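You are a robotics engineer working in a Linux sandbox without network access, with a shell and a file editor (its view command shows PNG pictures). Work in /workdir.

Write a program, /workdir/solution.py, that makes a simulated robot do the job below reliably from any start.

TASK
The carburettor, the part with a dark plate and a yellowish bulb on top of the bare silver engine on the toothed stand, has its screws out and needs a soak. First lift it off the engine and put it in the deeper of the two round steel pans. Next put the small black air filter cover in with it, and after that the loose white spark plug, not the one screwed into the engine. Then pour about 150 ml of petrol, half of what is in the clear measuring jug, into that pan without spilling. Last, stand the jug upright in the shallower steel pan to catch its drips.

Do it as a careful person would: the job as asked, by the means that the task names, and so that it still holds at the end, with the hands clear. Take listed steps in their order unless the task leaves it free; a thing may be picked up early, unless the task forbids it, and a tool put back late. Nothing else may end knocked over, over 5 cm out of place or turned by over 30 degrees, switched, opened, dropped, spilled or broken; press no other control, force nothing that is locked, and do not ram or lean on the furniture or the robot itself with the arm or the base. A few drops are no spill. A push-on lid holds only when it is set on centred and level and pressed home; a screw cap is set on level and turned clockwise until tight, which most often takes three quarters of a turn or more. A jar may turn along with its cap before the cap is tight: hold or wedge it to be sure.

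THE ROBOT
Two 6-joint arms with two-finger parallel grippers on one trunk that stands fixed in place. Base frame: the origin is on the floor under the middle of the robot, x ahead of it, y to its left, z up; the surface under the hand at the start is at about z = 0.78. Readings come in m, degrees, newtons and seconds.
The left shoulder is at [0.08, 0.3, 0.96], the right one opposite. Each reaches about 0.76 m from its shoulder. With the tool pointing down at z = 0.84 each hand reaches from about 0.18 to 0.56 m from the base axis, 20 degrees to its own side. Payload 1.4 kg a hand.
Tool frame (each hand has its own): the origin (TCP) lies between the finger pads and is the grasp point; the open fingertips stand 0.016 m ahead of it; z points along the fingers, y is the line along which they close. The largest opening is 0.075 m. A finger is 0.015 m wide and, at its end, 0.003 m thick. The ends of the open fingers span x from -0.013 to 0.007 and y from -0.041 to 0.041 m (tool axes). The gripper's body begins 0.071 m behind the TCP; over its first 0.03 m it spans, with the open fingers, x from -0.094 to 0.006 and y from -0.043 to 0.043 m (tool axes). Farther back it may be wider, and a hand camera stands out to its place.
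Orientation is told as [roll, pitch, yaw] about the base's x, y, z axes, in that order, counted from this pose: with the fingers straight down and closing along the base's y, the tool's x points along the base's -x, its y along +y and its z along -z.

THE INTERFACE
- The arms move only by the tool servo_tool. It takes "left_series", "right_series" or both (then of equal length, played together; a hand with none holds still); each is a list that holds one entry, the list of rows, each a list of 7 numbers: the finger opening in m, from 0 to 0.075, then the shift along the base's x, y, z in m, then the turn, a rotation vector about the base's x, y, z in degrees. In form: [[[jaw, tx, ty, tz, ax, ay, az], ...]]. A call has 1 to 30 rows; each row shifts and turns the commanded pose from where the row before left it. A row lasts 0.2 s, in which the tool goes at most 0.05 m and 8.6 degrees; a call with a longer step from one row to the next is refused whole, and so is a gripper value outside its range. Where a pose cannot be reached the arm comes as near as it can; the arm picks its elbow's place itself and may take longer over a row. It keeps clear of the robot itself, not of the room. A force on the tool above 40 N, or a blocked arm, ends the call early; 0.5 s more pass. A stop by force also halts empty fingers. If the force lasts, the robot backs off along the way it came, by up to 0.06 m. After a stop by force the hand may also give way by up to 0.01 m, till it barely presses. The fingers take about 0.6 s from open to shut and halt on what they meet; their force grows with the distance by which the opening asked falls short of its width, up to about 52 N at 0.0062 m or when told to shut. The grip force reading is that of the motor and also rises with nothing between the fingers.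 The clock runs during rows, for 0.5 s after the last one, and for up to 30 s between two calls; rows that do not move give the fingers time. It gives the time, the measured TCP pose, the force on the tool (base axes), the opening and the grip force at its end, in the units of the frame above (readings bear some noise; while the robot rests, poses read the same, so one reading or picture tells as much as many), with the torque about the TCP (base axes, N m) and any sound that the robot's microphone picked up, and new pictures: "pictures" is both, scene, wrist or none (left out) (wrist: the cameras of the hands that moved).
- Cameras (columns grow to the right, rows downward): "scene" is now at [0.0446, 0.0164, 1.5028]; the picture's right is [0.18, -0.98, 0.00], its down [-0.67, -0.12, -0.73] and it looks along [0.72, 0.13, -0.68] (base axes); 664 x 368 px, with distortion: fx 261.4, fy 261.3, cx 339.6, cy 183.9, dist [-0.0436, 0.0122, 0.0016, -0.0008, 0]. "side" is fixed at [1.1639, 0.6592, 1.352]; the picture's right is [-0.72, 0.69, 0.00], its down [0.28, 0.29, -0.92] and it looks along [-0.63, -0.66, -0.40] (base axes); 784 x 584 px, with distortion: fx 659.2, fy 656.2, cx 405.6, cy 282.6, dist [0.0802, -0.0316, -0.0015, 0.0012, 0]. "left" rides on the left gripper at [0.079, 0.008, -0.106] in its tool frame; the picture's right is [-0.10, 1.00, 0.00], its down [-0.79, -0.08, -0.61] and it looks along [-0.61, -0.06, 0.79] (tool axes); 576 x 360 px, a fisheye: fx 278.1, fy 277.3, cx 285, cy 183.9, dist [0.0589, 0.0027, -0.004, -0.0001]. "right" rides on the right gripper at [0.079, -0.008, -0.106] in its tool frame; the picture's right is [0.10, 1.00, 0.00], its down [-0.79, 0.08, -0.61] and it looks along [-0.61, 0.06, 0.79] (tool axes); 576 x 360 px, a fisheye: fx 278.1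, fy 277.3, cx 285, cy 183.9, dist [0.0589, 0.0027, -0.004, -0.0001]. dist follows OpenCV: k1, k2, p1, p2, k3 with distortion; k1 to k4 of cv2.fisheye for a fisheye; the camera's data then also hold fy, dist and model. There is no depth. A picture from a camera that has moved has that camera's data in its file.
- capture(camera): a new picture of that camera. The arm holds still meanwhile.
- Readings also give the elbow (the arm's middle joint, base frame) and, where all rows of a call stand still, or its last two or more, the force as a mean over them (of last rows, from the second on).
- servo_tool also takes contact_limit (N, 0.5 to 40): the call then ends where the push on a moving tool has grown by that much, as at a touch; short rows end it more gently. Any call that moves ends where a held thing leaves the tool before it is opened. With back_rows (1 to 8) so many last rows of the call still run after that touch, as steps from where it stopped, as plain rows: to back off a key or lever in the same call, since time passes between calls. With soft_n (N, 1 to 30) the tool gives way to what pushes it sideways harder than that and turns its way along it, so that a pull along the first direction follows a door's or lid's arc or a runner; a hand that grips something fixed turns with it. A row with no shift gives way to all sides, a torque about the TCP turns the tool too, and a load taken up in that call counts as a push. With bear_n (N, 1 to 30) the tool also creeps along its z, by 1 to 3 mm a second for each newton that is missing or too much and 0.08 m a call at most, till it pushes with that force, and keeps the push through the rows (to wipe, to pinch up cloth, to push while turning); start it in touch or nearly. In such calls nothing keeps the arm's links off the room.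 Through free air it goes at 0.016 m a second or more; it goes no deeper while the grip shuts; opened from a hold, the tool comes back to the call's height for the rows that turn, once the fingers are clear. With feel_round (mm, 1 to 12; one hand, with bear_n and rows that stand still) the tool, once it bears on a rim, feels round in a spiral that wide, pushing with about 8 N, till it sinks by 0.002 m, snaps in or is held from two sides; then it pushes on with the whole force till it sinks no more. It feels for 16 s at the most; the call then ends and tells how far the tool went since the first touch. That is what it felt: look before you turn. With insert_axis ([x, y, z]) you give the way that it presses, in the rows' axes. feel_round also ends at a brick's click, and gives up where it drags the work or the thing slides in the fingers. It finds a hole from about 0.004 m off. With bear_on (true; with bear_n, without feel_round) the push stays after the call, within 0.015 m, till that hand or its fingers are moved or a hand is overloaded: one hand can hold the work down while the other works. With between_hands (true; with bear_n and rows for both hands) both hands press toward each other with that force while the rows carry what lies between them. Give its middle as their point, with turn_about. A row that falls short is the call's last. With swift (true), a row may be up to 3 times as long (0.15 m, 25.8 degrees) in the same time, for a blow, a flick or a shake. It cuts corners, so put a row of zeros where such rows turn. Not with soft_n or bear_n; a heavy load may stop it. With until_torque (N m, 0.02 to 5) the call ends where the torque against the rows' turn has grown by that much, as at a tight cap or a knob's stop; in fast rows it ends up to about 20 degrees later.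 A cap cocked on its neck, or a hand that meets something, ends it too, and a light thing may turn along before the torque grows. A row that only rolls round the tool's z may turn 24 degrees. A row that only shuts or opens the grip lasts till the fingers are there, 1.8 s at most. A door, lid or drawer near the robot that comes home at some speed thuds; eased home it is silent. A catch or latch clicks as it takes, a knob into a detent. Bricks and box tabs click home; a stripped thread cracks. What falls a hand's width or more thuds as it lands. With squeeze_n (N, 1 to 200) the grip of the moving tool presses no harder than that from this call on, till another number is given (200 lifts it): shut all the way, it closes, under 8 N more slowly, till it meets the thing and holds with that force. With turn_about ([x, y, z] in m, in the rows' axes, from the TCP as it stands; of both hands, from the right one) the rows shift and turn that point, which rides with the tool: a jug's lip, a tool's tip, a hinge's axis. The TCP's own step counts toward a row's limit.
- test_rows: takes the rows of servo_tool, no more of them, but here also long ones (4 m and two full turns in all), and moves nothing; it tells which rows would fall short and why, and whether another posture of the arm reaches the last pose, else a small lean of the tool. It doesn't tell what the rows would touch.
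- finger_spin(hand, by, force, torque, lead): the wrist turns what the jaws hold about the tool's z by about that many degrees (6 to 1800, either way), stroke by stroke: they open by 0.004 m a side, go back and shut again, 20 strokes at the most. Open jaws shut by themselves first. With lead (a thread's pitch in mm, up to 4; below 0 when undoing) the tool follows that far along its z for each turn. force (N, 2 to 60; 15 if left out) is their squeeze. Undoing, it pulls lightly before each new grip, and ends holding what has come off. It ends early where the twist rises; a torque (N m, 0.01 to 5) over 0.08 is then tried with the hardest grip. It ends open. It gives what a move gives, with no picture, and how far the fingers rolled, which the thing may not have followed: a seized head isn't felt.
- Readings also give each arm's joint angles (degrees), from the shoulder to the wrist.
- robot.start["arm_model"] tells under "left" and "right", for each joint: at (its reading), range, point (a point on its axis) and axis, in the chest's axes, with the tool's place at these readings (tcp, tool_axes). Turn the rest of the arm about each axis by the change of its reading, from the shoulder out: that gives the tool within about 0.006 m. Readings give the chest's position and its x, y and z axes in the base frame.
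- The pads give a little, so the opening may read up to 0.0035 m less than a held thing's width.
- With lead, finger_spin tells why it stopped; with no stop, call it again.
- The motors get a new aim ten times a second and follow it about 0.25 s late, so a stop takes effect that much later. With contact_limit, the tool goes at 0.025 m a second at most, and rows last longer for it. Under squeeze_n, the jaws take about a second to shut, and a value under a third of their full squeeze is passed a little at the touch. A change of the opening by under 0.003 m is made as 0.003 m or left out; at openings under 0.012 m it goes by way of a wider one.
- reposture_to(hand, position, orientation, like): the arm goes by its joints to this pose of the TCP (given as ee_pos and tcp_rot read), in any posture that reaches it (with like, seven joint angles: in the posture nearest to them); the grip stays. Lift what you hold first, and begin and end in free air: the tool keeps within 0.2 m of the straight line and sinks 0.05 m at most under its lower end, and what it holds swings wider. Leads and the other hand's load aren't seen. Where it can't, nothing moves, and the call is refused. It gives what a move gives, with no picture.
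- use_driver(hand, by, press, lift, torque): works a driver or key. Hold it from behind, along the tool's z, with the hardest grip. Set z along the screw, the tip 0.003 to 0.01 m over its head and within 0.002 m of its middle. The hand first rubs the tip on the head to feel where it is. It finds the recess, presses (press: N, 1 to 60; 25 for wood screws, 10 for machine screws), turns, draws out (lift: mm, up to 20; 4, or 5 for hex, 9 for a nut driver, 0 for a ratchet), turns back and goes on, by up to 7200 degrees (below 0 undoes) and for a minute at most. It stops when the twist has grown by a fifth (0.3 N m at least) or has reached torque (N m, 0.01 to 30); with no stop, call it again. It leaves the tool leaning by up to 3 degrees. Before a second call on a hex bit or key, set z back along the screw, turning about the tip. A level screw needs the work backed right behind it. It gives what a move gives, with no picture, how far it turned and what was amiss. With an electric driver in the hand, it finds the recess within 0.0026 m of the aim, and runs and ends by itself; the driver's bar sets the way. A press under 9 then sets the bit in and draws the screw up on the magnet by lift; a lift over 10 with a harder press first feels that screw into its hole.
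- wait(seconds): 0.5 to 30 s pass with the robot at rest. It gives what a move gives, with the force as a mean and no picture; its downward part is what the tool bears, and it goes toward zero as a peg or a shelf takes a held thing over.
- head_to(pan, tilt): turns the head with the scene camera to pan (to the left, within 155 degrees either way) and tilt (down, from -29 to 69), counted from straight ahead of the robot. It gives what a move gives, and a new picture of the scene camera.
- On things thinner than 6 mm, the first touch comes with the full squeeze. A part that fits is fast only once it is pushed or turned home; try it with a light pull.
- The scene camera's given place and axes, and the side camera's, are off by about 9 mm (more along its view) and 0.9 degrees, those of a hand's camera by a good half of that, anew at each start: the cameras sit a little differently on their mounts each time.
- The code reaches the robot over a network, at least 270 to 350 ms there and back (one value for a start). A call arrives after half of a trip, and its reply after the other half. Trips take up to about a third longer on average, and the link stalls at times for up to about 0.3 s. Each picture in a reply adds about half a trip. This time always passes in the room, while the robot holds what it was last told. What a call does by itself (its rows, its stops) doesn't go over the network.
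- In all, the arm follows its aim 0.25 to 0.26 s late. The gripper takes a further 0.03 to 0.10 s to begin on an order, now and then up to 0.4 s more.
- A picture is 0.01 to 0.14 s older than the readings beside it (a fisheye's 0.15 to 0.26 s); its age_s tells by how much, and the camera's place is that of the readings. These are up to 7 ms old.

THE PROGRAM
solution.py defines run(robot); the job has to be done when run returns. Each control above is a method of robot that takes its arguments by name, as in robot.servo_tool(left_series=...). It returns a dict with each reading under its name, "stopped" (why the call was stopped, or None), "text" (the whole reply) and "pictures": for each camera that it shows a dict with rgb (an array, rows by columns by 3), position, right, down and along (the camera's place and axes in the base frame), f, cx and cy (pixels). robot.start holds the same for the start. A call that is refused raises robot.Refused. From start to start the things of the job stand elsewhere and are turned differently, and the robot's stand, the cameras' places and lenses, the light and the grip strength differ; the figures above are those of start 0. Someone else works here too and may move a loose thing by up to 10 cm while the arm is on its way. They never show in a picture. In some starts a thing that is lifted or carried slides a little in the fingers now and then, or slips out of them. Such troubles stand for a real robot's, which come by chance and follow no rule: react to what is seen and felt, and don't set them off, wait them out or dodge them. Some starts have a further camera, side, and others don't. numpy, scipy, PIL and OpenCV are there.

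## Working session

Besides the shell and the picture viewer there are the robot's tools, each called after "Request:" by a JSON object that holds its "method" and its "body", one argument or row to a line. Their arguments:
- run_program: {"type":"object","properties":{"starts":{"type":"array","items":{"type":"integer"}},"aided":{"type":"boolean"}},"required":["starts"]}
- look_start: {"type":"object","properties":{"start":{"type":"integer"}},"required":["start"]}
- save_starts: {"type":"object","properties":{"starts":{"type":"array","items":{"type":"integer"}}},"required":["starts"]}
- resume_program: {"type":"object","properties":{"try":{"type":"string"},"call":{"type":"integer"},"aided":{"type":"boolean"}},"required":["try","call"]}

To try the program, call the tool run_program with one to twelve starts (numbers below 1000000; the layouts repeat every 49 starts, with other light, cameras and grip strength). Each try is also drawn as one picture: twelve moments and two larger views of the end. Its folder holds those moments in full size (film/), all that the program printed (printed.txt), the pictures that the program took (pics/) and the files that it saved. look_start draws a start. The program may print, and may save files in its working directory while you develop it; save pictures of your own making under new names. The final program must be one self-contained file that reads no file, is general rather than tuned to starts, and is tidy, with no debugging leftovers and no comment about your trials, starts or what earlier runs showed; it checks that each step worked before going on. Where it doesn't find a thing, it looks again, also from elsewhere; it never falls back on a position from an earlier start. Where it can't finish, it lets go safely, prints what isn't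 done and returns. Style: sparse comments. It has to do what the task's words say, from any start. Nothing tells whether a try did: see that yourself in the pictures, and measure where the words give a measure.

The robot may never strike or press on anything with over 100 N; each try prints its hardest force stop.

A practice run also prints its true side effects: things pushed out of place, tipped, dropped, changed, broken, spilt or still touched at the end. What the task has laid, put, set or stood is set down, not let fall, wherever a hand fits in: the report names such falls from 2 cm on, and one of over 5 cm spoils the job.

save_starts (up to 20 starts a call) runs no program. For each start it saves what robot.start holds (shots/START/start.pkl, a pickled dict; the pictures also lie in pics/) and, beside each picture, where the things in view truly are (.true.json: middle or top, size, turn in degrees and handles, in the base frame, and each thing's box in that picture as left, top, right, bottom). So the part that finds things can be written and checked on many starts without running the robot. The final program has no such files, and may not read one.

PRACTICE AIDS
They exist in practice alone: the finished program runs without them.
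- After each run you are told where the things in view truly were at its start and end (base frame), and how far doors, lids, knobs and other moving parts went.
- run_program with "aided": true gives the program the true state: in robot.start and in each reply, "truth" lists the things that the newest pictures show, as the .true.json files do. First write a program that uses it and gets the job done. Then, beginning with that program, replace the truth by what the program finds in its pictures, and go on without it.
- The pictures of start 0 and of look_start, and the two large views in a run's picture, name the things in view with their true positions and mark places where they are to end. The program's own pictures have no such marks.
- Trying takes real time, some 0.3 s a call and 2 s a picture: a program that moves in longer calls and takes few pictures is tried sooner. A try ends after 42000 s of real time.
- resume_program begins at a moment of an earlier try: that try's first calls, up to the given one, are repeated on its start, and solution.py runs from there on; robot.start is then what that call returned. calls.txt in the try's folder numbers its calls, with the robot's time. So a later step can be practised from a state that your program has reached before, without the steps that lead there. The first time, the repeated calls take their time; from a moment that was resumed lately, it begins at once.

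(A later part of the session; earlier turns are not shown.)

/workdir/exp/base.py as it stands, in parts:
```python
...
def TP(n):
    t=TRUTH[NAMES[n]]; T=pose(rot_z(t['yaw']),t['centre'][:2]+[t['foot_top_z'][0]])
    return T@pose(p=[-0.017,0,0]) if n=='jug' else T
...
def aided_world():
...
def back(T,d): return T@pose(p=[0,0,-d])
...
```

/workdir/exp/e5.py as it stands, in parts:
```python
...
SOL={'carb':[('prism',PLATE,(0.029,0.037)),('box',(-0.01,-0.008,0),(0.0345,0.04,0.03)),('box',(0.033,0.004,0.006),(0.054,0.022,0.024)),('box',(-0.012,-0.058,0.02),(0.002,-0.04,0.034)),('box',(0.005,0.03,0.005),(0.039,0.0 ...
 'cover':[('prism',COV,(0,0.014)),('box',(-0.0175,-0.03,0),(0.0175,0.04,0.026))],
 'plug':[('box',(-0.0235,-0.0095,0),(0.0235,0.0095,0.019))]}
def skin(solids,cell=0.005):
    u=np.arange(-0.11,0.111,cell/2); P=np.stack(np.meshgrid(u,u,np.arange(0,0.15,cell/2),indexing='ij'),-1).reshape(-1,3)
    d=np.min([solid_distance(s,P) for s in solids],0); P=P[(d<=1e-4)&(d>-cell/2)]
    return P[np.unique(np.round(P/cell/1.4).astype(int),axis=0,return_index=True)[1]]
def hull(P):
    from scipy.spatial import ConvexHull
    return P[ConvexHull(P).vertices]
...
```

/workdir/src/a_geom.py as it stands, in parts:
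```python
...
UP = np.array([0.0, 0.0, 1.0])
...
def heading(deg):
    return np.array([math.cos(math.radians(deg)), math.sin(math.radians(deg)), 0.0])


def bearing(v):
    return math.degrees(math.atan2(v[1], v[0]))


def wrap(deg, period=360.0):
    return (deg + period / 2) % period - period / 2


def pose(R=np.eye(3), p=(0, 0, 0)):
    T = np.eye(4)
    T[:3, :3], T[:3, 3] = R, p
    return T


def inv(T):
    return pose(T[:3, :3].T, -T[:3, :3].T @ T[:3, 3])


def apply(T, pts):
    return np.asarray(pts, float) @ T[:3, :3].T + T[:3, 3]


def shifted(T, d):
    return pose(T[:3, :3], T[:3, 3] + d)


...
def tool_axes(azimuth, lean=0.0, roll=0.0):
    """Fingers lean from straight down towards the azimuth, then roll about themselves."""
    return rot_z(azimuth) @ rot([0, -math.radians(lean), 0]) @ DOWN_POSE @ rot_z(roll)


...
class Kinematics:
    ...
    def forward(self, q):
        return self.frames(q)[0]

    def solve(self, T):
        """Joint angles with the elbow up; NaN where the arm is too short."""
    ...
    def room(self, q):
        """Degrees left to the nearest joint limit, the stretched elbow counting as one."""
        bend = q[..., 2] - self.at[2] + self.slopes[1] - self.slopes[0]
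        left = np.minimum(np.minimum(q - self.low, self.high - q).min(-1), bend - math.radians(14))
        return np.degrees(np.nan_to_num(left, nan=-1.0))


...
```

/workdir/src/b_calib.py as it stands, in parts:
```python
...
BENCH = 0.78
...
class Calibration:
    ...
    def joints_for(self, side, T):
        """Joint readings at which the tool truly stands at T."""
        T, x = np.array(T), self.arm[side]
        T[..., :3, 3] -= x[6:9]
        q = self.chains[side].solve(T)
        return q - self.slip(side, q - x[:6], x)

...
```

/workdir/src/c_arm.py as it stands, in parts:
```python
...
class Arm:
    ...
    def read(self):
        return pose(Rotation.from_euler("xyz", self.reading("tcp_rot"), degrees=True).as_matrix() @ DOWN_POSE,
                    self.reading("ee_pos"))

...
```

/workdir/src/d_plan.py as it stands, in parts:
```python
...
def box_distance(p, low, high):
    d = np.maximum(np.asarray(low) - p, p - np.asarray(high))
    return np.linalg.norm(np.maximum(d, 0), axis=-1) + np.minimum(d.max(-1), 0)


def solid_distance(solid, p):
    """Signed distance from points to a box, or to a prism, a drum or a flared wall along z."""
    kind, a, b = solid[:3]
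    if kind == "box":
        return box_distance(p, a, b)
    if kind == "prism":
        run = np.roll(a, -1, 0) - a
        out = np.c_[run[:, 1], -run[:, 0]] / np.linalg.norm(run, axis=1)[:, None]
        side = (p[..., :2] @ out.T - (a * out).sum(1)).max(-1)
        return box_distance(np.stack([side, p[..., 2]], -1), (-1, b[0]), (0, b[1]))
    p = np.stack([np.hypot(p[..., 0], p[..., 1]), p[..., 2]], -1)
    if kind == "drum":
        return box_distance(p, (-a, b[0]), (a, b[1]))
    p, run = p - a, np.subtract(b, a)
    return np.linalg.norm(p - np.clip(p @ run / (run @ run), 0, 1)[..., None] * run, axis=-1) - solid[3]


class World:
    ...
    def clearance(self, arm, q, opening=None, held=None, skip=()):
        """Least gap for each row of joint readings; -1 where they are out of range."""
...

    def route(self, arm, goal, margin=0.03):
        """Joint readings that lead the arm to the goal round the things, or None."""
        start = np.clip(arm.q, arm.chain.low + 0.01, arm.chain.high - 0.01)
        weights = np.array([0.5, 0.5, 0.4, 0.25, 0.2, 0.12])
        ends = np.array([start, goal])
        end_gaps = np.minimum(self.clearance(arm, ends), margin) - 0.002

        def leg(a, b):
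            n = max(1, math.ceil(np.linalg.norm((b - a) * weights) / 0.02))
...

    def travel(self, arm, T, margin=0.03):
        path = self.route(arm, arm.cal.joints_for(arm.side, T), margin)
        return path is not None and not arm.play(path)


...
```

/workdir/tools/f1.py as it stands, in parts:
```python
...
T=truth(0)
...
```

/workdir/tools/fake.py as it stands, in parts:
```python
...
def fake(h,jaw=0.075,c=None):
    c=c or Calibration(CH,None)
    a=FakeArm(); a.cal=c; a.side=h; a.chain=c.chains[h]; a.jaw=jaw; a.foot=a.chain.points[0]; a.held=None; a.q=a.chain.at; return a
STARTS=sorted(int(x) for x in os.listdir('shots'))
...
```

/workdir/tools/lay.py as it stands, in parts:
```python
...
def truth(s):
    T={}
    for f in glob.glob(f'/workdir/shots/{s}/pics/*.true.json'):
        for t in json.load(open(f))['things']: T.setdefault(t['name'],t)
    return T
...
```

```bash
cd /workdir && cat exp/base.py exp/wrap.py tools/build.py && cat exp/e5.py
```

```text
NAMES={'carb':'carburettor','cover':'air filter cover','plug':'new spark plug','tin':'steel wash tin','dish':'screw dish','jug':'measuring jug'}
def TP(n):
    t=TRUTH[NAMES[n]]; T=pose(rot_z(t['yaw']),t['centre'][:2]+[t['foot_top_z'][0]])
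    return T@pose(p=[-0.017,0,0]) if n=='jug' else T
def tell(*ns):
    for n in ns:
        t=TRUTH[NAMES[n]]; print('   ',n,t['centre'],t['yaw'],t['tilt'],t['foot_top_z'])
def aided_world():
    w=World(); E=TP('carb'); E[2,3]=BENCH
    w.things['engine']=(E,[('box',(-0.062,-0.105,0.14),(0.07,0.075,0.27)),('box',(0,0,0.17),(0.03,0.11,0.205)),('drum',0.11,(0,0.145)),('box',(-0.15,-0.04,0.15),(-0.05,0.08,0.25))])
    w.things['carb']=(TP('carb'),[('box',(-0.04,-0.055,0),(0.05,0.055,0.038))])
    w.things['tin']=(TP('tin'),[('wall',(0.0735,0.003),(0.080,0.054),0.0035)])
    w.things['dish']=(TP('dish'),[('wall',(0.067,0.003),(0.073,0.040),0.002)])
    w.things['jug']=(TP('jug'),[('drum',0.062,(0,0.145)),('box',(-0.072,-0.012,0.02),(0.104,0.012,0.145))])
    w.things['cover']=(TP('cover'),[('box',(-0.032,-0.041,0),(0.032,0.041,0.027))])
    w.things['plug']=(TP('plug'),[('drum',0.025,(0,0.02))])
    return w
SURVEY=[(25,0.42,0.99,0,8,0),(35,0.47,0.97,10,8,70),(20,0.50,1.03,0,28,-10),(30,0.38,1.0,-25,12,-70),(45,0.44,0.94,-15,0,30),(22,0.40,1.02,25,18,40),(28,0.42,0.97,-10,20,-45),(15,0.36,0.98,0,35,0)]
PARK={'left':pose(tool_axes(60,10),[0.2,0.52,1.03]),'right':pose(tool_axes(-60,10),[0.2,-0.52,1.03])}
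def shoot(a,name):
    s=a.shoot(False); NOTES.append((name,len(LOG)-1)); return s
def startup(robot):
    g=Rig(robot); w=aided_world()
    for a in(g.left,g.right):
        a.send(a.rows(a.read,[shifted(a.read,[-0.01,0,max(0.03,1.01-a.read[2,3])])],0.035,6)); w.travel(a,PARK[a.side])
    g.cal.overview=g.head_view(0,52); w=aided_world()
    for a,sg in((g.left,1),(g.right,-1)):
        for az,r,z,daz,lean,roll in SURVEY:
            if sg<0: az-=25
            for dz,dl in((0,0),(0,6),(0.03,12),(0.06,20)):
                T=pose(tool_axes(sg*(az+daz),lean+dl,sg*roll),np.r_[a.foot[:2],z+dz]+heading(sg*az)*r); q=g.cal.joints_for(a.side,T)
                if a.chain.room(q)>2 and w.clearance(a,q)[0]>0.045 and w.travel(a,T):
                    g.cal.shots[a.side].append(shoot(a,'survey')); break
        w.travel(a,PARK[a.side])
    print(g.cal.solve())
    return g,aided_world()
def best(w,a,cands,opening=None,skip=(),minroom=4,mingap=0.002,label=''):
    """cands: list of (cost, poses, payload)"""
    out=None
    for cost,Ts,pay in cands:
        q=a.cal.joints_for(a.side,np.array(Ts)); r=a.chain.room(q).min()
        if r<minroom: continue
        c=w.clearance(a,q,opening,skip=skip).min()
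        if c<mingap: continue
        cost+=max(0,20-r)*0.5+max(0,0.02-c)*400
        if out is None or cost<out[0]: out=(cost,pay,r,c)
    print(label,'best',None if out is None else (round(out[0],1),round(out[2]),round(out[3],4)))
    return None if out is None else out[1]
def back(T,d): return T@pose(p=[0,0,-d])
def err(a,T): d=inv(T)@a.tool; return (d[:3,3]*1e3).round(1),np.degrees(rotvec(d[:3,:3])).round(1)
import pickle, traceback
np.set_printoptions(precision=4,suppress=True,linewidth=170)
LOG=[]; TRUTH={}; NOTES=[]
class Spy:
    def __init__(s,r):
        s.r=r; s.start=r.start; s.Refused=r.Refused; LOG.append(('start',{},r.start)); s.upd(r.start)
    def upd(s,o):
        for t in o.get('truth') or []: TRUTH[t['name']]=t
    def __getattr__(s,n):
        f=getattr(s.r,n)
        def g(**kw):
            o=f(**kw); LOG.append((n,kw,o)); s.upd(o)
            if o.get('stopped'): print(f'   [{len(LOG)-1}] stopped:',o['stopped'][:200])
            return o
        return g
_run=globals().get('run')
def run(robot):
    t=time.process_time()
    try: (globals().get('main') or _run)(Spy(robot))
    except Exception: print(traceback.format_exc())
    finally:
        pickle.dump(LOG,open('log.pkl','wb')); pickle.dump(NOTES,open('notes.pkl','wb')); print('cpu',round(time.process_time()-t),'calls',len(LOG))
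import sys,re,glob
def body(f):
    return ''.join(l for l in open(f) if not re.match(r'from [a-z]_\w+ import \*',l)).strip('\n')
parts=[body(f) for f in sorted(glob.glob('/workdir/src/[a-z]_*.py'))]
if len(sys.argv)>1:
    parts.append(body('/workdir/exp/wrap.py'))
    parts+=[body(f'/workdir/exp/{n}.py') for n in sys.argv[1:] if n!='log']
open('/workdir/solution.py','w').write('\n\n\n'.join(parts)+'\n')
PLATE=np.array([(-0.0395,-0.033),(-0.037,-0.039),(-0.031,-0.0415),(0.014,-0.0415),(0.020,-0.039),(0.0225,-0.033),(0.0225,0.030),(0.020,0.037),(0.014,0.040),(0.002,0.040),(-0.008,0.036),(-0.030,0.016),(-0.0395,0.004)])
COV=np.array([(0.017,-0.041),(0.021,-0.036),(0.029,0),(0.032,0.02),(0.032,0.040),(-0.032,0.040),(-0.032,0.02),(-0.029,0),(-0.021,-0.036),(-0.017,-0.041)])
SOL={'carb':[('prism',PLATE,(0.029,0.037)),('box',(-0.01,-0.008,0),(0.0345,0.04,0.03)),('box',(0.033,0.004,0.006),(0.054,0.022,0.024)),('box',(-0.012,-0.058,0.02),(0.002,-0.04,0.034)),('box',(0.005,0.03,0.005),(0.039,0.05,0.025))],
 'cover':[('prism',COV,(0,0.014)),('box',(-0.0175,-0.03,0),(0.0175,0.04,0.026))],
 'plug':[('box',(-0.0235,-0.0095,0),(0.0235,0.0095,0.019))]}
def skin(solids,cell=0.005):
    u=np.arange(-0.11,0.111,cell/2); P=np.stack(np.meshgrid(u,u,np.arange(0,0.15,cell/2),indexing='ij'),-1).reshape(-1,3)
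    d=np.min([solid_distance(s,P) for s in solids],0); P=P[(d<=1e-4)&(d>-cell/2)]
    return P[np.unique(np.round(P/cell/1.4).astype(int),axis=0,return_index=True)[1]]
def hull(P):
    from scipy.spatial import ConvexHull
    return P[ConvexHull(P).vertices]
def fingers(op):
    out=[]
    for part in finger_outline(op)[:2]:
        a,b=np.triu_indices(len(part),1); out+=[part]+[part[a]+s*(part[b]-part[a]) for s in(0.2,0.4,0.6,0.8)]
    P=np.vstack(out); return P[np.unique(np.round(P/0.006).astype(int),axis=0,return_index=True)[1]]
def stow(w,a,n,H,opening,Rs=None):
    tin=w.things['tin'][0][:3,3]; cell=0.002; top=w.relief(tin,0.14,cell); top=ndimage.grey_dilation(top,footprint=np.hypot(*np.mgrid[-2:3,-2:3])<2.3)
    body=apply(H,skin(SOL[n])); mid=body.mean(0); P=np.vstack([body,fingers(opening)])-mid
    b=bearing(tin-a.foot); rng=np.random.default_rng(1); C=[]
    u=np.arange(-0.06,0.061,0.004); XY=np.stack(np.meshgrid(u,u),-1).reshape(-1,2); XY=XY[np.hypot(*XY.T)<0.06]
    for R in Rs:
        if a.chain.room(a.cal.joints_for(a.side,pose(R,tin+UP*0.04)))<0: continue
        Q=P@R.T; ij=np.clip(np.round((Q[None,:,:2]+XY[:,None]+0.14)/cell).astype(int),0,len(top)-1)
        z=(top[ij[...,0],ij[...,1]]-Q[:,2]).max(1)+0.002; cost=z-BENCH
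        if n=='carb': cost=cost-0.2*XY@(R@H[:3,:3]@unit([1,-0.2,0]))[:2]
        for k in np.argsort(cost)[:3]:
            T=pose(R,np.r_[tin[:2]+XY[k],z[k]]-R@mid); C.append((cost[k]*1000,[T,shifted(T,UP*0.08)],(T,XY[k],z[k]-BENCH)))
    C.sort(key=lambda c:c[0]); a.held=None
    T,xy,z=best(w,a,C[:150],opening,mingap=0.0,label='stow'); print('   stow',xy,round(z,4),'tilt',round(math.degrees(math.acos(min(1,(T@H)[2,2])))))
    a.held=hull(body); return T
def stop(r):
    if r: raise Trouble(r)
def pick(w,a,n,G,opening,up=0.05,force=200,far=0.10):
    a.grip(opening)
    for k in range(3):
        T=TP(n); stop(not w.travel(a,back(T@G,far),0.02) and 'no route'); shoot(a,n)
        stop(a.slide(back(T@G,0.04))); a.settle(back(T@G,0.04),0.0015,0.6,4); shoot(a,n)
        if gap(T,TP(n))[0]<0.005: break
        print('MOVED',n); a.slide(back(T@G,far)); w.things[n]=(TP(n),w.things[n][1])
    stop(a.slide(T@G,0.006)); a.settle(T@G,0.0015,0.7,6); print(n,'at',err(a,T@G)[0]); shoot(a,n+' at'); tell(n)
    a.grip(0,squeeze_n=force); a.rig.call('wait',seconds=0.6); print('   width',a.width,a.reading('grip_force'))
    H=inv(a.tool)@T; del w.things[n]
    stop(a.slide(shifted(a.tool,UP*up),0.008)); shoot(a,n+' held'); tell(n); print('   width',a.width,'expected',(a.tool@H)[:3,3])
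    return H
def put(w,a,n,T,opening):
    if not w.travel(a,shifted(T,UP*0.08),0.025): a.rig.head_view(); shoot(a,'lost'); tell(n); raise Trouble('lost or no route')
    a.settle(shifted(T,UP*0.08),0.002,0.6,3); shoot(a,n+' held'); a.rig.head_view(); tell(n,'tin')
    stop(a.slide(shifted(T,UP*0.02),0.01)); a.settle(shifted(T,UP*0.02),0.0015,0.6,3)
    stop(a.slide(T,0.004)); a.settle(T,0.002,0.8,2); print('   put',err(a,T)[0],a.width); shoot(a,n+' held'); tell(n)
    a.grip(opening); a.held=None
    a.slide(shifted(T,UP*0.08),0.008); shoot(a,n+' in'); tell(n,'tin')
    tin=TP('tin')[:3,3]
    for daz,lean in((0,20),(0,28),(0,36)):
        T=aimed(tin+UP*0.02,0.22,bearing(tin-a.foot)+daz,lean); q=a.cal.joints_for('left',T)
        if a.chain.room(q)>2 and w.clearance(a,q)[0]>0.02 and w.travel(a,T,0.02): shoot(a,n+' in'); break
def left_part(g,w):
    a=g.left; tin=TP('tin')[:3,3]; b=bearing(tin-a.foot); C=[]
    for n in SOL: w.things[n]=(TP(n),SOL[n])
    w.things['tin'][1].append(('drum',0.072,(0,0.004)))
    for L in(40,45,50,55):
        G=pose(tool_axes(90,L),[-0.0085,-0.023,0.039])
        for az in np.arange(-50,51,10)+b:
            P=pose(rot_z(az-90),tin+UP*0.007)
            C.append((abs(L-45)*0.3+abs(az-b)*0.05,[TP('carb')@G,back(TP('carb')@G,0.1),P@G,shifted(P@G,UP*0.09)],(G,L)))
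    G,L=best(w,a,C,skip=['carb'],mingap=-0.003,label='carb')
    H=pick(w,a,'carb',G,0.075)
    T=stow(w,a,'carb',H,0.072,[rot_z(az-90)@H[:3,:3].T for az in np.arange(-40,41,10)+b])
    put(w,a,'carb',T,0.072); w.things['carb']=(T@H,SOL['carb'])
    Rs=[rot(heading(az)*math.radians(r))@tool_axes(az,L) for az in np.arange(-45,46,15)+b for L in(20,30,40,50) for r in(-45,-30,-15,0,15,30)]
    for n,op,opin in(('cover',0.075,0.07),('plug',0.04,0.03)):
        C=[]; P=TP(n)
        for flip in(0,180):
            for L in(0,10,20,30,40):
                G=pose(tool_axes(flip+(90 if n=='cover' else 0),L),[0,0,0.0035+0.016*math.cos(math.radians(L))+0.007*math.sin(math.radians(L))])
                tip=apply(G,[0.002,0,0.008]); G[:2,3]+=np.array((0,0.008) if n=='cover' else (0.004,0))-tip[:2]
                C.append((abs(L-35)*0.2,[P@G,back(P@G,0.1)],(G,L,flip)))
        G,L,flip=best(w,a,C,op,skip=[n],mingap=0.001,label=n); print('   ',L,flip)
        H=pick(w,a,n,G,op); T=stow(w,a,n,H,opin,Rs); put(w,a,n,T,opin); w.things[n]=(T@H,SOL[n])
    w.travel(a,PARK['left']); g.head_view(); tell('carb','cover','plug')
SP=np.array([-0.0695,0,0.145]); ang=np.linspace(0,2*np.pi,12,endpoint=False)
JP=np.vstack([np.c_[r*np.cos(ang),r*np.sin(ang),0*ang+z] for r,z in((0.047,0),(0.051,0.04),(0.055,0.09),(0.06,0.145))]+[[SP,[0.1,0,0.025]]])
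def tilt(tin,az,th):
    R=rot_z(az+180)@rot([0,-np.radians(th),0]); h=max(0.095,0.14*np.cos(np.radians(th))**1.3+0.085)
    return pose(R,np.r_[tin[:2],BENCH+h]-heading(az)*0.02-R@SP)
def follow(a,Ts,step,turn):
    stop(a.play(a.cal.joints_for(a.side,np.array(Ts)),step,turn))
def right_part(g,w):
    a=g.right; L=65; G=pose(tool_axes(90,L),[0.0955,0,0.10])
    def graspable(P):
        q=a.cal.joints_for('right',np.array([P@G,back(P@G,0.07),shifted(P@G,UP*0.08)])); r=a.chain.room(q).min()
        return r if r>8 and w.clearance(a,q,0.03,skip=['jug']).min()>0.01 else -1
    for stage in range(3):
        P=TP('jug')
        if graspable(P)>0: break
        D=np.arange(-240,241,10); good=np.array([graspable(P@pose(rot_z(d))) for d in D]); good=ndimage.minimum_filter1d(good,3); bst=None
        for phi in(-130,-110,-90,-70,-50,50,70,90,110,130):
            for flip in(90,-90):
                for lean in(0,10,20,30):
                    Gp=pose(rot(heading(phi+90)*math.radians(5))@tool_axes(phi+flip,lean),heading(phi)*0.058+UP*0.137)
                    q=a.cal.joints_for('right',np.array([shifted(P@pose(rot_z(d))@Gp,UP*0.05) for d in D])); room=a.chain.room(q); lab=ndimage.label(room>4)[0]
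                    if not lab[24]: continue
                    for k in np.nonzero(lab==lab[24])[0]:
                        lack=np.abs(D[good>0]-D[k]).min(); cost=lack+0.03*abs(D[k])-0.3*min(good[k],30)-0.3*min(room[min(k,24):max(k,24)+1].min(),15)+0.1*lean
                        if bst is None or cost<bst[0]: bst=(cost,Gp,D[k],phi,flip,lean,lack)
        print('turn',bst[2:]); Gp,d=bst[1:3]; sol=w.things['jug'][1]
        H=pick(w,a,'jug',Gp,0.04,up=0.02,far=0.06)
        follow(a,[shifted(P@pose(rot_z(s))@Gp,UP*0.018) for s in np.linspace(0,d,abs(d)//4+2)[1:]],0.02,4.5); shoot(a,'jug held'); tell('jug')
        T=P@pose(rot_z(d))@Gp; a.slide(T,0.004); a.settle(T,0.002,0.8,3); a.grip(0.03); a.slide(back(T,0.06)); shoot(a,'jug'); tell('jug'); w.things['jug']=(TP('jug'),sol)
    P=TP('jug'); tin=TP('tin')[:3,3]; dish=TP('dish')[:3,3]
    H=pick(w,a,'jug',G,0.032,up=0.085,far=0.07); a.held=apply(H,JP); Hi=inv(H)
    az=best(w,a,[(abs(az-110)*0.1,[tilt(tin,az,th)@Hi for th in(0,20,40,55,65,72,80)],az) for az in range(60,181,10)],mingap=0.005,label='pour'); print('   az',az)
    follow(a,line(a.tool,tilt(tin,az,0)@Hi),0.015,4); a.settle(tilt(tin,az,0)@Hi,0.002,0.6,3); shoot(a,'jug held'); g.head_view(); tell('jug')
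    for top in(66,70):
        follow(a,[tilt(tin,az,th)@Hi for th in np.arange(2,55,2)],0.02,3); shoot(a,'jug tilted'); tell('jug')
        follow(a,[tilt(tin,az,th)@Hi for th in np.arange(55,top+0.1,0.5)],0.02,3); g.call('wait',seconds=3); shoot(a,'jug tilted'); g.head_view(); tell('jug')
        print('   tilt est',round(math.degrees(math.acos((a.tool@H)[2,2])),1),a.reading('contact_force'))
        follow(a,[tilt(tin,az,th)@Hi for th in np.arange(top-2,-1,-2)],0.02,3); g.call('wait',seconds=2); shoot(a,'jug held'); tell('jug')
    D=best(w,a,[(0,[pose(rot_z(y),dish+UP*z)@Hi for z in(0.018,0.085)],pose(rot_z(y),dish+UP*0.016)@Hi) for y in range(-200,20,5)],mingap=0.0,minroom=1,label='dish')
    follow(a,line(a.tool,shifted(D,UP*0.07)),0.015,4); a.settle(shifted(D,UP*0.07),0.002,0.6,3); shoot(a,'jug held'); g.head_view()
    a.slide(D,0.005); a.settle(D,0.002,0.8,3); shoot(a,'jug held'); tell('jug'); a.grip(0.03); a.held=None; a.slide(back(D,0.07),0.008); shoot(a,'jug in'); tell('jug')
    w.things['jug']=(TP('jug'),[('drum',0.062,(0,0.145)),('box',(-0.072,-0.012,0.02),(0.104,0.012,0.145))]); w.travel(a,PARK['right']); g.head_view()
def main(robot):
    g,w=startup(robot)
    for f in(left_part,right_part):
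        try: f(g,w)
        except Trouble as e:
            print('TROUBLE',e); a=g.left if f is left_part else g.right; a.held=None; a.grip(0.075); a.slide(shifted(a.tool,UP*0.05)); w.travel(a,PARK[a.side]); g.head_view()
```

```bash
cd /workdir && cat tools/shapes.py tools/ls.py tools/fake.py tools/lay.py tools/mont.py tools/tcal.py tools/p2.py; ls runs; ls runs/009_start9; ls shots/0 shots/0/pics
```

```text
from tcal import *
from d_plan import *
def loadrun(run):
    f=f'runs/{run}/shots.pkl'
    if os.path.exists(f): return pickle.load(open(f,'rb'))
    log,c=setup(run); notes=pickle.load(open(f'runs/{run}/notes.pkl','rb'))
    S=[];T={}; tr=[]
    for n,k,o in log:
        for t in o.get('truth') or []: T[t['name']]=t
        tr.append(dict(T))
    for n,i in notes:
        o=dict(next(l[2] for l in log[i::-1] if 'left_ee_pos' in l[2])); o['pictures']=log[i][2]['pictures']; h=list(o['pictures'])[0]
        v=mkshot(o,h); v.name=n; v.truth=tr[i]; v.i=i; S.append(v)
        if n=='survey': c.shots[h].append(v)
    c.solve()
    for v in S:
        if v.name!='survey': c.link(v,0.002,0.012); v.good=c.refine(v)
    c.maps={}; c.place(c.overview)
    pickle.dump((c,S),open(f,'wb')); return c,S
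def crop(v,p,half,size=420,gamma=0.7,stretch=False):
    z=unit(p-v.eye); x=unit(np.cross(z,UP)); y=np.cross(z,x); f=size/2/(half/np.linalg.norm(p-v.eye))
    R=np.array([x,y,z]).T; u=(np.arange(size)-size/2)/f
    P=np.dstack(np.meshgrid(u,u)+(np.ones((size,size)),))@R.T+v.eye
    im=sample(v.rgb,v.project(P),cv2.INTER_CUBIC).astype(np.float32)
    if stretch: lo,hi=np.percentile(im,[8,92]); im=np.clip((im-lo)/(hi-lo)*200+30,0,255)
    im=(255*(im/255)**gamma).astype(np.uint8)[...,::-1].copy()
    def pr(Q):
        l=(np.asarray(Q)-v.eye)@R; return l[...,:2]/l[...,2:]*f+size/2
    return im,pr
def draw(im,px,col=(0,255,0),closed=True,dots=False):
    if dots:
        for p in px: cv2.circle(im,tuple(np.round(p).astype(int)),1,col,-1)
    else: cv2.polylines(im,[np.round(px*8).astype(np.int32)],closed,col,1,cv2.LINE_AA,3)
def tpose(t,z=None): return pose(rot_z(t['yaw']),t['centre'][:2]+[t['foot_top_z'][0] if z is None else z])
def circle(r,z,n=48,c=(0,0)): a=np.linspace(0,2*np.pi,n,endpoint=False); return np.c_[c[0]+r*np.cos(a),c[1]+r*np.sin(a),np.full(n,z)]
if __name__=='__main__':
    for run in sys.argv[1:]:
        c,S=loadrun(run); show(c); print([getattr(v,'good',None) for v in S if v.name!='survey'])
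import sys,pickle,glob
from mont import *
run=sys.argv[1]; pat=sys.argv[2]
log=pickle.load(open(f'runs/{run}/log.pkl','rb')); notes=pickle.load(open(f'runs/{run}/notes.pkl','rb'))
ims=[]
for n,i in notes:
    if any(n.startswith(p) for p in pat.split(',')):
        p=list(log[i][2]['pictures'].values())[0]; im=(255*(p['rgb'][::-1,::-1,::-1]/255)**0.75).astype(np.uint8).copy(); cv2.putText(im,f'{i} {n}',(3,14),0,0.5,(0,255,255),1); ims.append(im)
a=int(sys.argv[3]) if len(sys.argv)>3 else 0; b=int(sys.argv[4]) if len(sys.argv)>4 else a+12
print(len(ims)); mont(ims[a:b],'v/a.png',3)
from shapes import *
_st=pickle.load(open('runs/006_start1/log.pkl','rb'))[0][2]
CH={h:Kinematics(_st['arm_model'][h],pose(np.array(_st['chest axes']).T,_st['chest position'])) for h in SIDES}
class FakeArm: pass
def fake(h,jaw=0.075,c=None):
    c=c or Calibration(CH,None)
    a=FakeArm(); a.cal=c; a.side=h; a.chain=c.chains[h]; a.jaw=jaw; a.foot=a.chain.points[0]; a.held=None; a.q=a.chain.at; return a
STARTS=sorted(int(x) for x in os.listdir('shots'))
def aided_world(TRUTH):
    w=World(); P=lambda n,z=None: pose(rot_z(TRUTH[n]['yaw']),TRUTH[n]['centre'][:2]+[BENCH])
    w.things['engine']=(P('carburettor'),[('box',(-0.062,-0.105,0.14),(0.07,0.075,0.27)),('box',(-0.04,-0.055,0.25),(0.05,0.055,0.29)),('box',(0,0,0.17),(0.03,0.11,0.205)),('drum',0.12,(0,0.145)),('box',(-0.15,-0.04,0.15),(-0.05,0.08,0.25))])
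    w.things['tin']=(P('steel wash tin'),[('wall',(0.0735,0.003),(0.080,0.055),0.004)])
    w.things['dish']=(P('screw dish'),[('wall',(0.067,0.003),(0.073,0.040),0.002)])
    return w
import json,glob,os,pickle,numpy as np
def truth(s):
    T={}
    for f in glob.glob(f'/workdir/shots/{s}/pics/*.true.json'):
        for t in json.load(open(f))['things']: T.setdefault(t['name'],t)
    return T
if __name__=='__main__':
  names=set()
  for s in sorted(int(x) for x in os.listdir('shots')):
    T=truth(s); names|=set(T)
    st=pickle.load(open(f'shots/{s}/start.pkl','rb'))
    o=f"{s:2d} {'S' if 'side' in st['pictures'] else ' '} "
    for n in ['carburettor','sprocket engine stand','steel wash tin','air filter cover','new spark plug','measuring jug','screw dish']:
        t=T.get(n)
        o+= (f"{n.split()[-1][:4]} {t['centre'][0]:.2f},{t['centre'][1]:+.2f} {t['yaw']:+4.0f}|" if t else f"{n.split()[-1][:4]} ---------------|")
    print(o, T['steel wash tin']['foot_top_z'][0], st['left_ee_pos'][2], st['chest position'])
  print(names)
import sys,cv2,numpy as np
def mont(files,out,cols=2,scale=1.0,crop=None,label=True):
    ims=[]
    for f in files:
        im=cv2.imread(f) if isinstance(f,str) else f
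        if crop: im=im[crop[1]:crop[3],crop[0]:crop[2]]
        im=cv2.resize(im,None,fx=scale,fy=scale,interpolation=cv2.INTER_CUBIC if scale>1 else cv2.INTER_AREA)
        if label and isinstance(f,str): cv2.putText(im,'/'.join(f.split('/')[-3:]).replace('pics/',''),(3,12),0,0.42,(0,255,255),1)
        ims.append(im)
    h=max(i.shape[0] for i in ims); w=max(i.shape[1] for i in ims)
    rows=(len(ims)+cols-1)//cols
    M=np.zeros((h*rows,w*cols,3),np.uint8)
    for k,i in enumerate(ims):
        M[(k//cols)*h:(k//cols)*h+i.shape[0],(k%cols)*w:(k%cols)*w+i.shape[1]]=i
    cv2.imwrite(out,M)
if __name__=='__main__':
    import argparse
    p=argparse.ArgumentParser(); p.add_argument('files',nargs='+'); p.add_argument('-o',default='/workdir/v/m.png'); p.add_argument('-c',type=int,default=2); p.add_argument('-s',type=float,default=1); p.add_argument('--crop',type=int,nargs=4)
    a=p.parse_args(); mont(a.files,a.o,a.c,a.s,a.crop)
from dev import *
from b_calib import *
def readpose(o,h): return pose(Rotation.from_euler('xyz',o[h+'_tcp_rot'],degrees=True).as_matrix()@DOWN_POSE,o[h+'_ee_pos'])
def mkshot(o,h): return Shot(o['pictures'][h],h,np.radians(o[h+'_joint angles'])[Kinematics.JOINTS],readpose(o,h),o[h+'_width'])
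def setup(run):
    log=pickle.load(open(f'runs/{run}/log.pkl','rb')); st=log[0][2]
    chains={h:Kinematics(st['arm_model'][h],pose(np.array(st['chest axes']).T,st['chest position'])) for h in SIDES}
    ov=View([o for n,k,o in log if n=='head_to'][0]['pictures']['scene'])
    return log,Calibration(chains,ov)
def show(c):
    print('head',np.degrees(c.head[:3]).round(2),(c.head[3:]*1e3).round(1))
    for h in SIDES:
        x=c.arm[h]; print(h,'off',np.degrees(x[:6]).round(1),'base',(x[6:9]*1e3).round(1),'mount',np.degrees(x[9:12]).round(1),(x[12:15]*1e3).round(1),'give',np.degrees(x[15:]).round(2), 'tiperr',(c.shots[h][0].project(TIP_APEX,c.mount[h]@twist(x[9:15]))-c.tips[h]).ravel().round(1) if h in c.tips else None)
if __name__=='__main__':
  for run in sys.argv[2:]:
    log,c=setup(run); N=int(sys.argv[1])
    S={h:[mkshot(o,h) for n,k,o in log[1:] if h in (o.get('pictures') or {})] for h in SIDES}
    for h in SIDES: c.shots[h]=S[h][:N]
    t=time.time(); print(run,c.solve(),time.time()-t); show(c)
    for h in SIDES:
        E=[];G=[]
        for v in S[h][N:]:
            c.link(v,0.002,0.012); G.append(c.refine(v,3)); E.append(np.r_[np.degrees(v.own[:3]),v.own[3:]*1e3])
        if E: print(h,'held-out rms',np.sqrt(np.mean(np.square(E),0)).round(2),G)
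    mont([np.where(S[h][0].clear(0)[...,None]>0,S[h][0].rgb,S[h][0].rgb//2+np.uint8([0,80,0]))[...,::-1] for h in SIDES],'v/a.png',2)
from fake import *
TRUTH={}
exec(open('exp/base.py').read()); exec(open('exp/e5.py').read())
for s in STARTS:
    TRUTH.update(truth(s)); w=aided_world(); a=fake('left'); tin=TP('tin')[:3,3]; b=bearing(tin-a.foot); P=TP('cover'); del w.things['carb']
    ok=[]
    for L in range(0,56,5):
        for flip in(0,180):
            G=pose(tool_axes(flip+90,L),[0,0,0.013+0.016*math.cos(math.radians(L))+0.007*math.sin(math.radians(L))])
            q=a.cal.joints_for('left',np.array([P@G,back(P@G,0.06),shifted(P@G,UP*0.04)]))
            if a.chain.room(q).min()>5 and w.clearance(a,q,0.055,skip=['cover']).min()>0.008: ok.append(L)
    pl=[]
    for L in range(0,56,5):
        for az in np.arange(-40,41,10)+b:
            q=a.cal.joints_for('left',np.array([pose(tool_axes(az,L),tin+UP*z) for z in(0.07,0.11)]))
            if a.chain.room(q).min()>5 and w.clearance(a,q,0.05).min()>0.008: pl.append(L)
    d=P[:3,3]-a.foot
    print(s,f'r={np.linalg.norm(d[:2]):.2f} rel={wrap(bearing(P[:3,1])-bearing(d),180):+.0f}',(min(ok),max(ok)) if ok else None,(min(pl),max(pl)),'' if set(ok)&set(pl) else '<<<<',end=' ; ')
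003_start0
004_start0
004_start27
005_start0
006_start1
006_start30
006_start9
007_start30
008_start30
009_start9
calls.txt
film
film.png
log.pkl
notes.pkl
pics
printed.txt
shots.pkl
solution.py
shots/0:
pics
start.pkl

shots/0/pics:
000_left.json
000_left.png
000_left.true.json
000_right.json
000_right.png
000_right.true.json
000_scene.json
000_scene.png
000_scene.true.json
000_side.json
000_side.png
000_side.true.json
```

View /workdir/start0/pics/000_side.png

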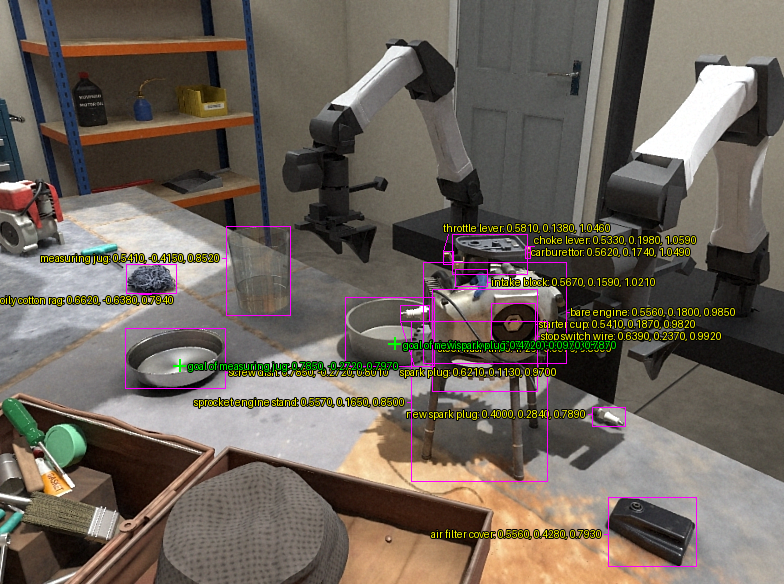

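View /workdir/start0/pics/000_scene.png

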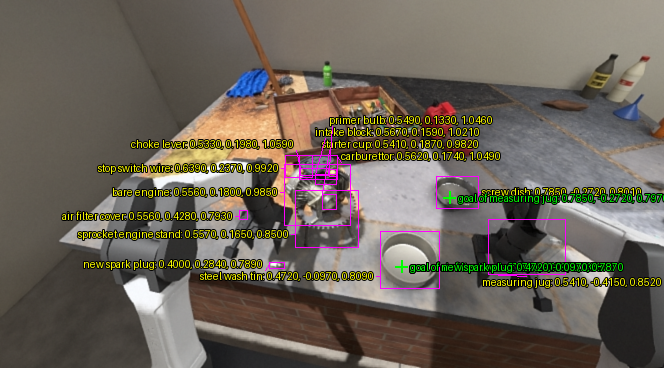

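```bash
cd /workdir && python3 - <<'EOF'
import re
s=open('src/d_plan.py').read()
s=s.replace('''    """Signed distance from points to a box, or to a prism, a drum or a flared wall along z."""
    kind, a, b = solid[:3]
    if kind == "box":
        return box_distance(p, a, b)
''','''    """Signed distance from points to a box or a rod, or to a prism, a drum or a flared wall along z."""
    kind, a, b = solid[:3]
    if kind == "box":
        return box_distance(p, a, b)
''')
s=s.replace('''    p = np.stack([np.hypot(p[..., 0], p[..., 1]), p[..., 2]], -1)
    if kind == "drum":''','''    if kind != "rod":
        p = np.stack([np.hypot(p[..., 0], p[..., 1]), p[..., 2]], -1)
    if kind == "drum":''')
a=s.index('    def route(self'); b=s.index('    def travel(self')
s=s[:a]+'''    def stopovers(self, arm, ends, count, rng):
        """Random postures on the way between two others."""
        swings = [bearing(T[:3, 3] - arm.foot) for T in arm.chain.forward(ends)]
        share = rng.uniform(-0.15, 1.15, count)
        swing = swings[0] + share * (swings[1] - swings[0]) + rng.normal(0, 6, count)
        far, high = rng.uniform(0.16, 0.55, count), BENCH + 0.06 + 0.38 * rng.random(count) ** 1.7
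        q = arm.chain.solve(np.array([pose(tool_axes(s, lean), arm.foot * (1, 1, 0) + heading(s) * r + UP * z)
                                      for s, r, z, lean in zip(swing, far, high, rng.uniform(-10, 55, count))]))
        share = np.clip(share + rng.normal(0, 0.4, count), 0, 1)[:, None]
        q[:, 4:] = (ends[0] + share * (ends[1] - ends[0]))[:, 4:]
        near = ends[rng.integers(2, size=count // 8)] + rng.normal(0, 0.13, (count // 8, 6))
        return np.vstack([q, near])

    def route(self, arm, goal, margin=0.03):
        """Joint readings that lead the arm round the things to the goal, or None. A load is kept low."""
        ends = np.array([np.clip(arm.q, arm.chain.low + 0.01, arm.chain.high - 0.01), goal])
        weights = np.array([0.4, 0.4, 0.35, 0.22, 0.18, 0.08])
        end_gaps = np.minimum(self.clearance(arm, ends), margin) - 0.002

        def leg(a, b):
            n = max(1, math.ceil(np.linalg.norm((b - a) * weights) / 0.015))
            return a + (b - a) * np.arange(1, n + 1)[:, None] / n

        def free(qs):
            near = np.linalg.norm((qs[:, None] - ends) * weights, axis=-1)
            return self.clearance(arm, qs) >= np.minimum((end_gaps + 0.15 * near).min(1), margin)

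        if arm.chain.room(ends[1]) <= 0:
            return None
        if free(leg(*ends)).all():
            return leg(*ends)
        rng = np.random.default_rng(0)
        for count in (800, 3000):
            nodes = self.stopovers(arm, ends, count, rng)
            nodes = np.vstack([ends, nodes[free(nodes) & (arm.chain.room(nodes) > 4)]])
            span = np.linalg.norm((nodes[:, None] - nodes) * weights, axis=-1)
            toll = 1 + (arm.held is not None) * 12 * (arm.chain.forward(nodes)[:, 2, 3] - BENCH)
            close = span <= np.sort(span, 1)[:, min(20, len(nodes) - 1), None]
            cost = (close | close.T) * (span + 0.01) * (toll + toll[:, None])
            known = set()
            for _ in range(300):
                before = csgraph.dijkstra(cost, indices=0, return_predecessors=True)[1]
                if before[1] < 0:
                    break
                stops = [1]
                while stops[0]:
                    stops.insert(0, before[stops[0]])
                for a, b in set(zip(stops, stops[1:])) - known:
                    if free(leg(nodes[a], nodes[b])).all():
                        known.add((a, b))
                    else:
                        cost[a, b] = cost[b, a] = 0
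                if known.issuperset(zip(stops, stops[1:])):
                    path = []
                    while len(stops) > 1:
                        k = next(k for k in range(len(stops) - 1, 0, -1) if free(leg(*nodes[stops][[0, k]])).all())
                        path += list(leg(*nodes[stops][[0, k]])) + [nodes[stops[k]]]
                        stops = stops[k:]
                    return np.array(path[:-1])
        return None

'''+s[b:]
open('src/d_plan.py','w').write(s)
s=open('exp/base.py').read()
a=s.index("    w.things['engine']"); b=s.index("    w.things['carb']")
s=s[:a]+"    w.things['engine']=(E,ENGINE); w.things['stand']=(E@pose(p=[0.01,0.005,0]),STAND)\n"+s[b:]
s='''ENGINE=[('box',(-0.061,-0.088,0.14),(0.058,0.072,0.245)),('box',(-0.045,-0.06,0.14),(0.05,0.06,0.268)),('rod',(0.016,0.06,0.19),(0.016,0.10,0.19),0.012),
 ('rod',(-0.021,0.07,0.238),(-0.098,0.031,0.228),0.008),('rod',(-0.098,0.031,0.228),(-0.144,-0.025,0.164),0.008)]
STAND=[('drum',0.095,(0.125,0.145)),('wall',(0.06,0.13),(0.105,0.0),0.014)]
'''+s
open('exp/base.py','w').write(s)
EOF
cat > tools/p3.py <<'EOF'
from fake import *
TRUTH={}
exec(open('exp/base.py').read()); exec(open('exp/e5.py').read())
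for s in STARTS:
    TRUTH.update(truth(s)); w=aided_world(); a=fake('left',0.04); tin=TP('tin')[:3,3]; b=bearing(tin-a.foot); P=TP('cover'); del w.things['carb']
    ok=[]
    for L in range(0,56,5):
        for flip in(0,180):
            G=pose(tool_axes(flip+90,L),[0,0,0.013+0.016*math.cos(math.radians(L))+0.007*math.sin(math.radians(L))])
            q=a.cal.joints_for('left',np.array([P@G,back(P@G,0.06),shifted(P@G,UP*0.04)]))
            if a.chain.room(q).min()>5 and w.clearance(a,q,0.055,skip=['cover']).min()>0.008: ok.append((L,G,q[2]))
    pl=[]
    for L in range(0,56,5):
        for az in np.arange(-40,41,10)+b:
            q=a.cal.joints_for('left',np.array([pose(tool_axes(az,L),tin+UP*z) for z in(0.07,0.11)]))
            if a.chain.room(q).min()>5 and w.clearance(a,q,0.05).min()>0.008: pl.append((L+abs(az-b)/100,q[1]))
    d=P[:3,3]-a.foot; o=''
    if ok:
        L,G,q0=ok[-1]; q1=min(pl,key=lambda p:abs(p[0]-L))[1]; a.q=q0; a.held=apply(inv(G),hull(skin(SOL['cover']))); del w.things['cover']
        t=time.time(); r=w.route(a,q1,0.025); o='NOROUTE'
        if r is not None: T=a.chain.forward(r)[:,:3,3]; o=f'n={len(r)} zmax={T[:,2].max():.2f} xmin={T[:,0].min()-TP("plug")[0,3]:+.2f} t={time.time()-t:.1f}'
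    print(s,f'r={np.linalg.norm(d[:2]):.2f} rel={wrap(bearing(P[:3,1])-bearing(d),180):+.0f}',(ok[0][0],ok[-1][0]) if ok else None,(round(pl[0][0]),round(pl[-1][0])),o)
EOF
python3 tools/p3.py
```

```text
0 r=0.51 rel=+88 None (30, 55) 
1 r=0.38 rel=+59 (0, 50) (25, 55) n=76 zmax=0.90 xmin=-0.10 t=0.2
2 r=0.45 rel=-47 (10, 50) (15, 55) n=66 zmax=0.93 xmin=-0.04 t=0.2
3 r=0.43 rel=+90 (10, 40) (25, 55) n=71 zmax=1.12 xmin=+0.08 t=0.2
4 r=0.37 rel=+81 (0, 30) (20, 55) n=73 zmax=1.00 xmin=-0.07 t=0.2
5 r=0.36 rel=-72 (0, 50) (40, 55) n=94 zmax=0.94 xmin=-0.11 t=0.2
6 r=0.43 rel=-17 (0, 50) (25, 55) n=55 zmax=0.92 xmin=-0.07 t=0.1
7 r=0.39 rel=-70 (0, 50) (30, 55) n=83 zmax=0.97 xmin=-0.05 t=0.3
8 r=0.50 rel=+88 None (20, 55) 
9 r=0.35 rel=-69 (0, 50) (30, 55) n=71 zmax=0.90 xmin=-0.11 t=0.2
10 r=0.37 rel=-22 (10, 50) (20, 55) n=83 zmax=0.93 xmin=-0.05 t=0.2
11 r=0.47 rel=+59 (0, 5) (25, 55) n=60 zmax=1.23 xmin=+0.06 t=0.1
12 r=0.39 rel=-18 (40, 50) (20, 55) n=64 zmax=0.92 xmin=-0.07 t=0.2
13 r=0.38 rel=-29 (0, 50) (10, 55) n=64 zmax=0.91 xmin=-0.03 t=0.1
14 r=0.35 rel=-79 (0, 50) (20, 55) n=67 zmax=0.93 xmin=-0.11 t=0.1
15 r=0.40 rel=+82 (0, 30) (20, 55) n=85 zmax=0.98 xmin=-0.06 t=0.2
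16 r=0.35 rel=+54 (0, 35) (15, 55) n=77 zmax=0.92 xmin=-0.08 t=0.3
17 r=0.43 rel=-82 (25, 50) (30, 55) n=84 zmax=0.99 xmin=-0.11 t=0.3
18 r=0.43 rel=+36 None (25, 55) 
19 r=0.33 rel=-81 (0, 50) (35, 55) n=100 zmax=0.94 xmin=-0.10 t=0.2
20 r=0.49 rel=-86 (15, 35) (25, 55) n=98 zmax=0.95 xmin=-0.12 t=0.2
21 r=0.55 rel=-43 (35, 50) (30, 55) n=68 zmax=0.96 xmin=-0.12 t=0.2
23 r=0.27 rel=+35 (0, 50) (10, 55) n=70 zmax=0.97 xmin=-0.07 t=0.2
24 r=0.34 rel=-72 (0, 50) (25, 55) n=87 zmax=0.97 xmin=-0.08 t=0.2
25 r=0.32 rel=-3 (0, 50) (35, 55) n=75 zmax=0.92 xmin=-0.06 t=0.3
26 r=0.38 rel=-86 (10, 45) (25, 55) n=93 zmax=0.97 xmin=-0.07 t=0.3
27 r=0.46 rel=-4 (5, 50) (25, 55) n=58 zmax=0.91 xmin=-0.09 t=0.1
28 r=0.53 rel=+11 (15, 50) (45, 55) n=80 zmax=0.90 xmin=-0.09 t=0.2
29 r=0.35 rel=+28 (0, 50) (20, 55) n=64 zmax=0.91 xmin=-0.03 t=0.2
30 r=0.31 rel=-57 (0, 50) (15, 55) n=65 zmax=0.94 xmin=-0.11 t=0.2
31 r=0.36 rel=+50 (0, 40) (30, 55) n=70 zmax=0.93 xmin=-0.12 t=0.2
32 r=0.46 rel=-38 (0, 50) (35, 55) n=61 zmax=0.92 xmin=-0.11 t=0.2
33 r=0.27 rel=+71 (0, 40) (20, 55) n=71 zmax=0.93 xmin=-0.07 t=0.2
34 r=0.38 rel=+22 (0, 50) (0, 55) n=59 zmax=0.93 xmin=-0.11 t=0.2
35 r=0.39 rel=-41 (30, 50) (20, 55) n=58 zmax=0.90 xmin=-0.06 t=0.2
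36 r=0.31 rel=+50 (0, 50) (10, 55) n=54 zmax=0.91 xmin=-0.03 t=0.1
37 r=0.32 rel=+51 (0, 45) (25, 55) n=64 zmax=0.90 xmin=-0.08 t=0.2
38 r=0.45 rel=-36 (0, 50) (30, 55) n=61 zmax=0.93 xmin=-0.11 t=0.1
39 r=0.44 rel=+85 (0, 40) (35, 55) n=87 zmax=0.97 xmin=-0.09 t=0.2
```

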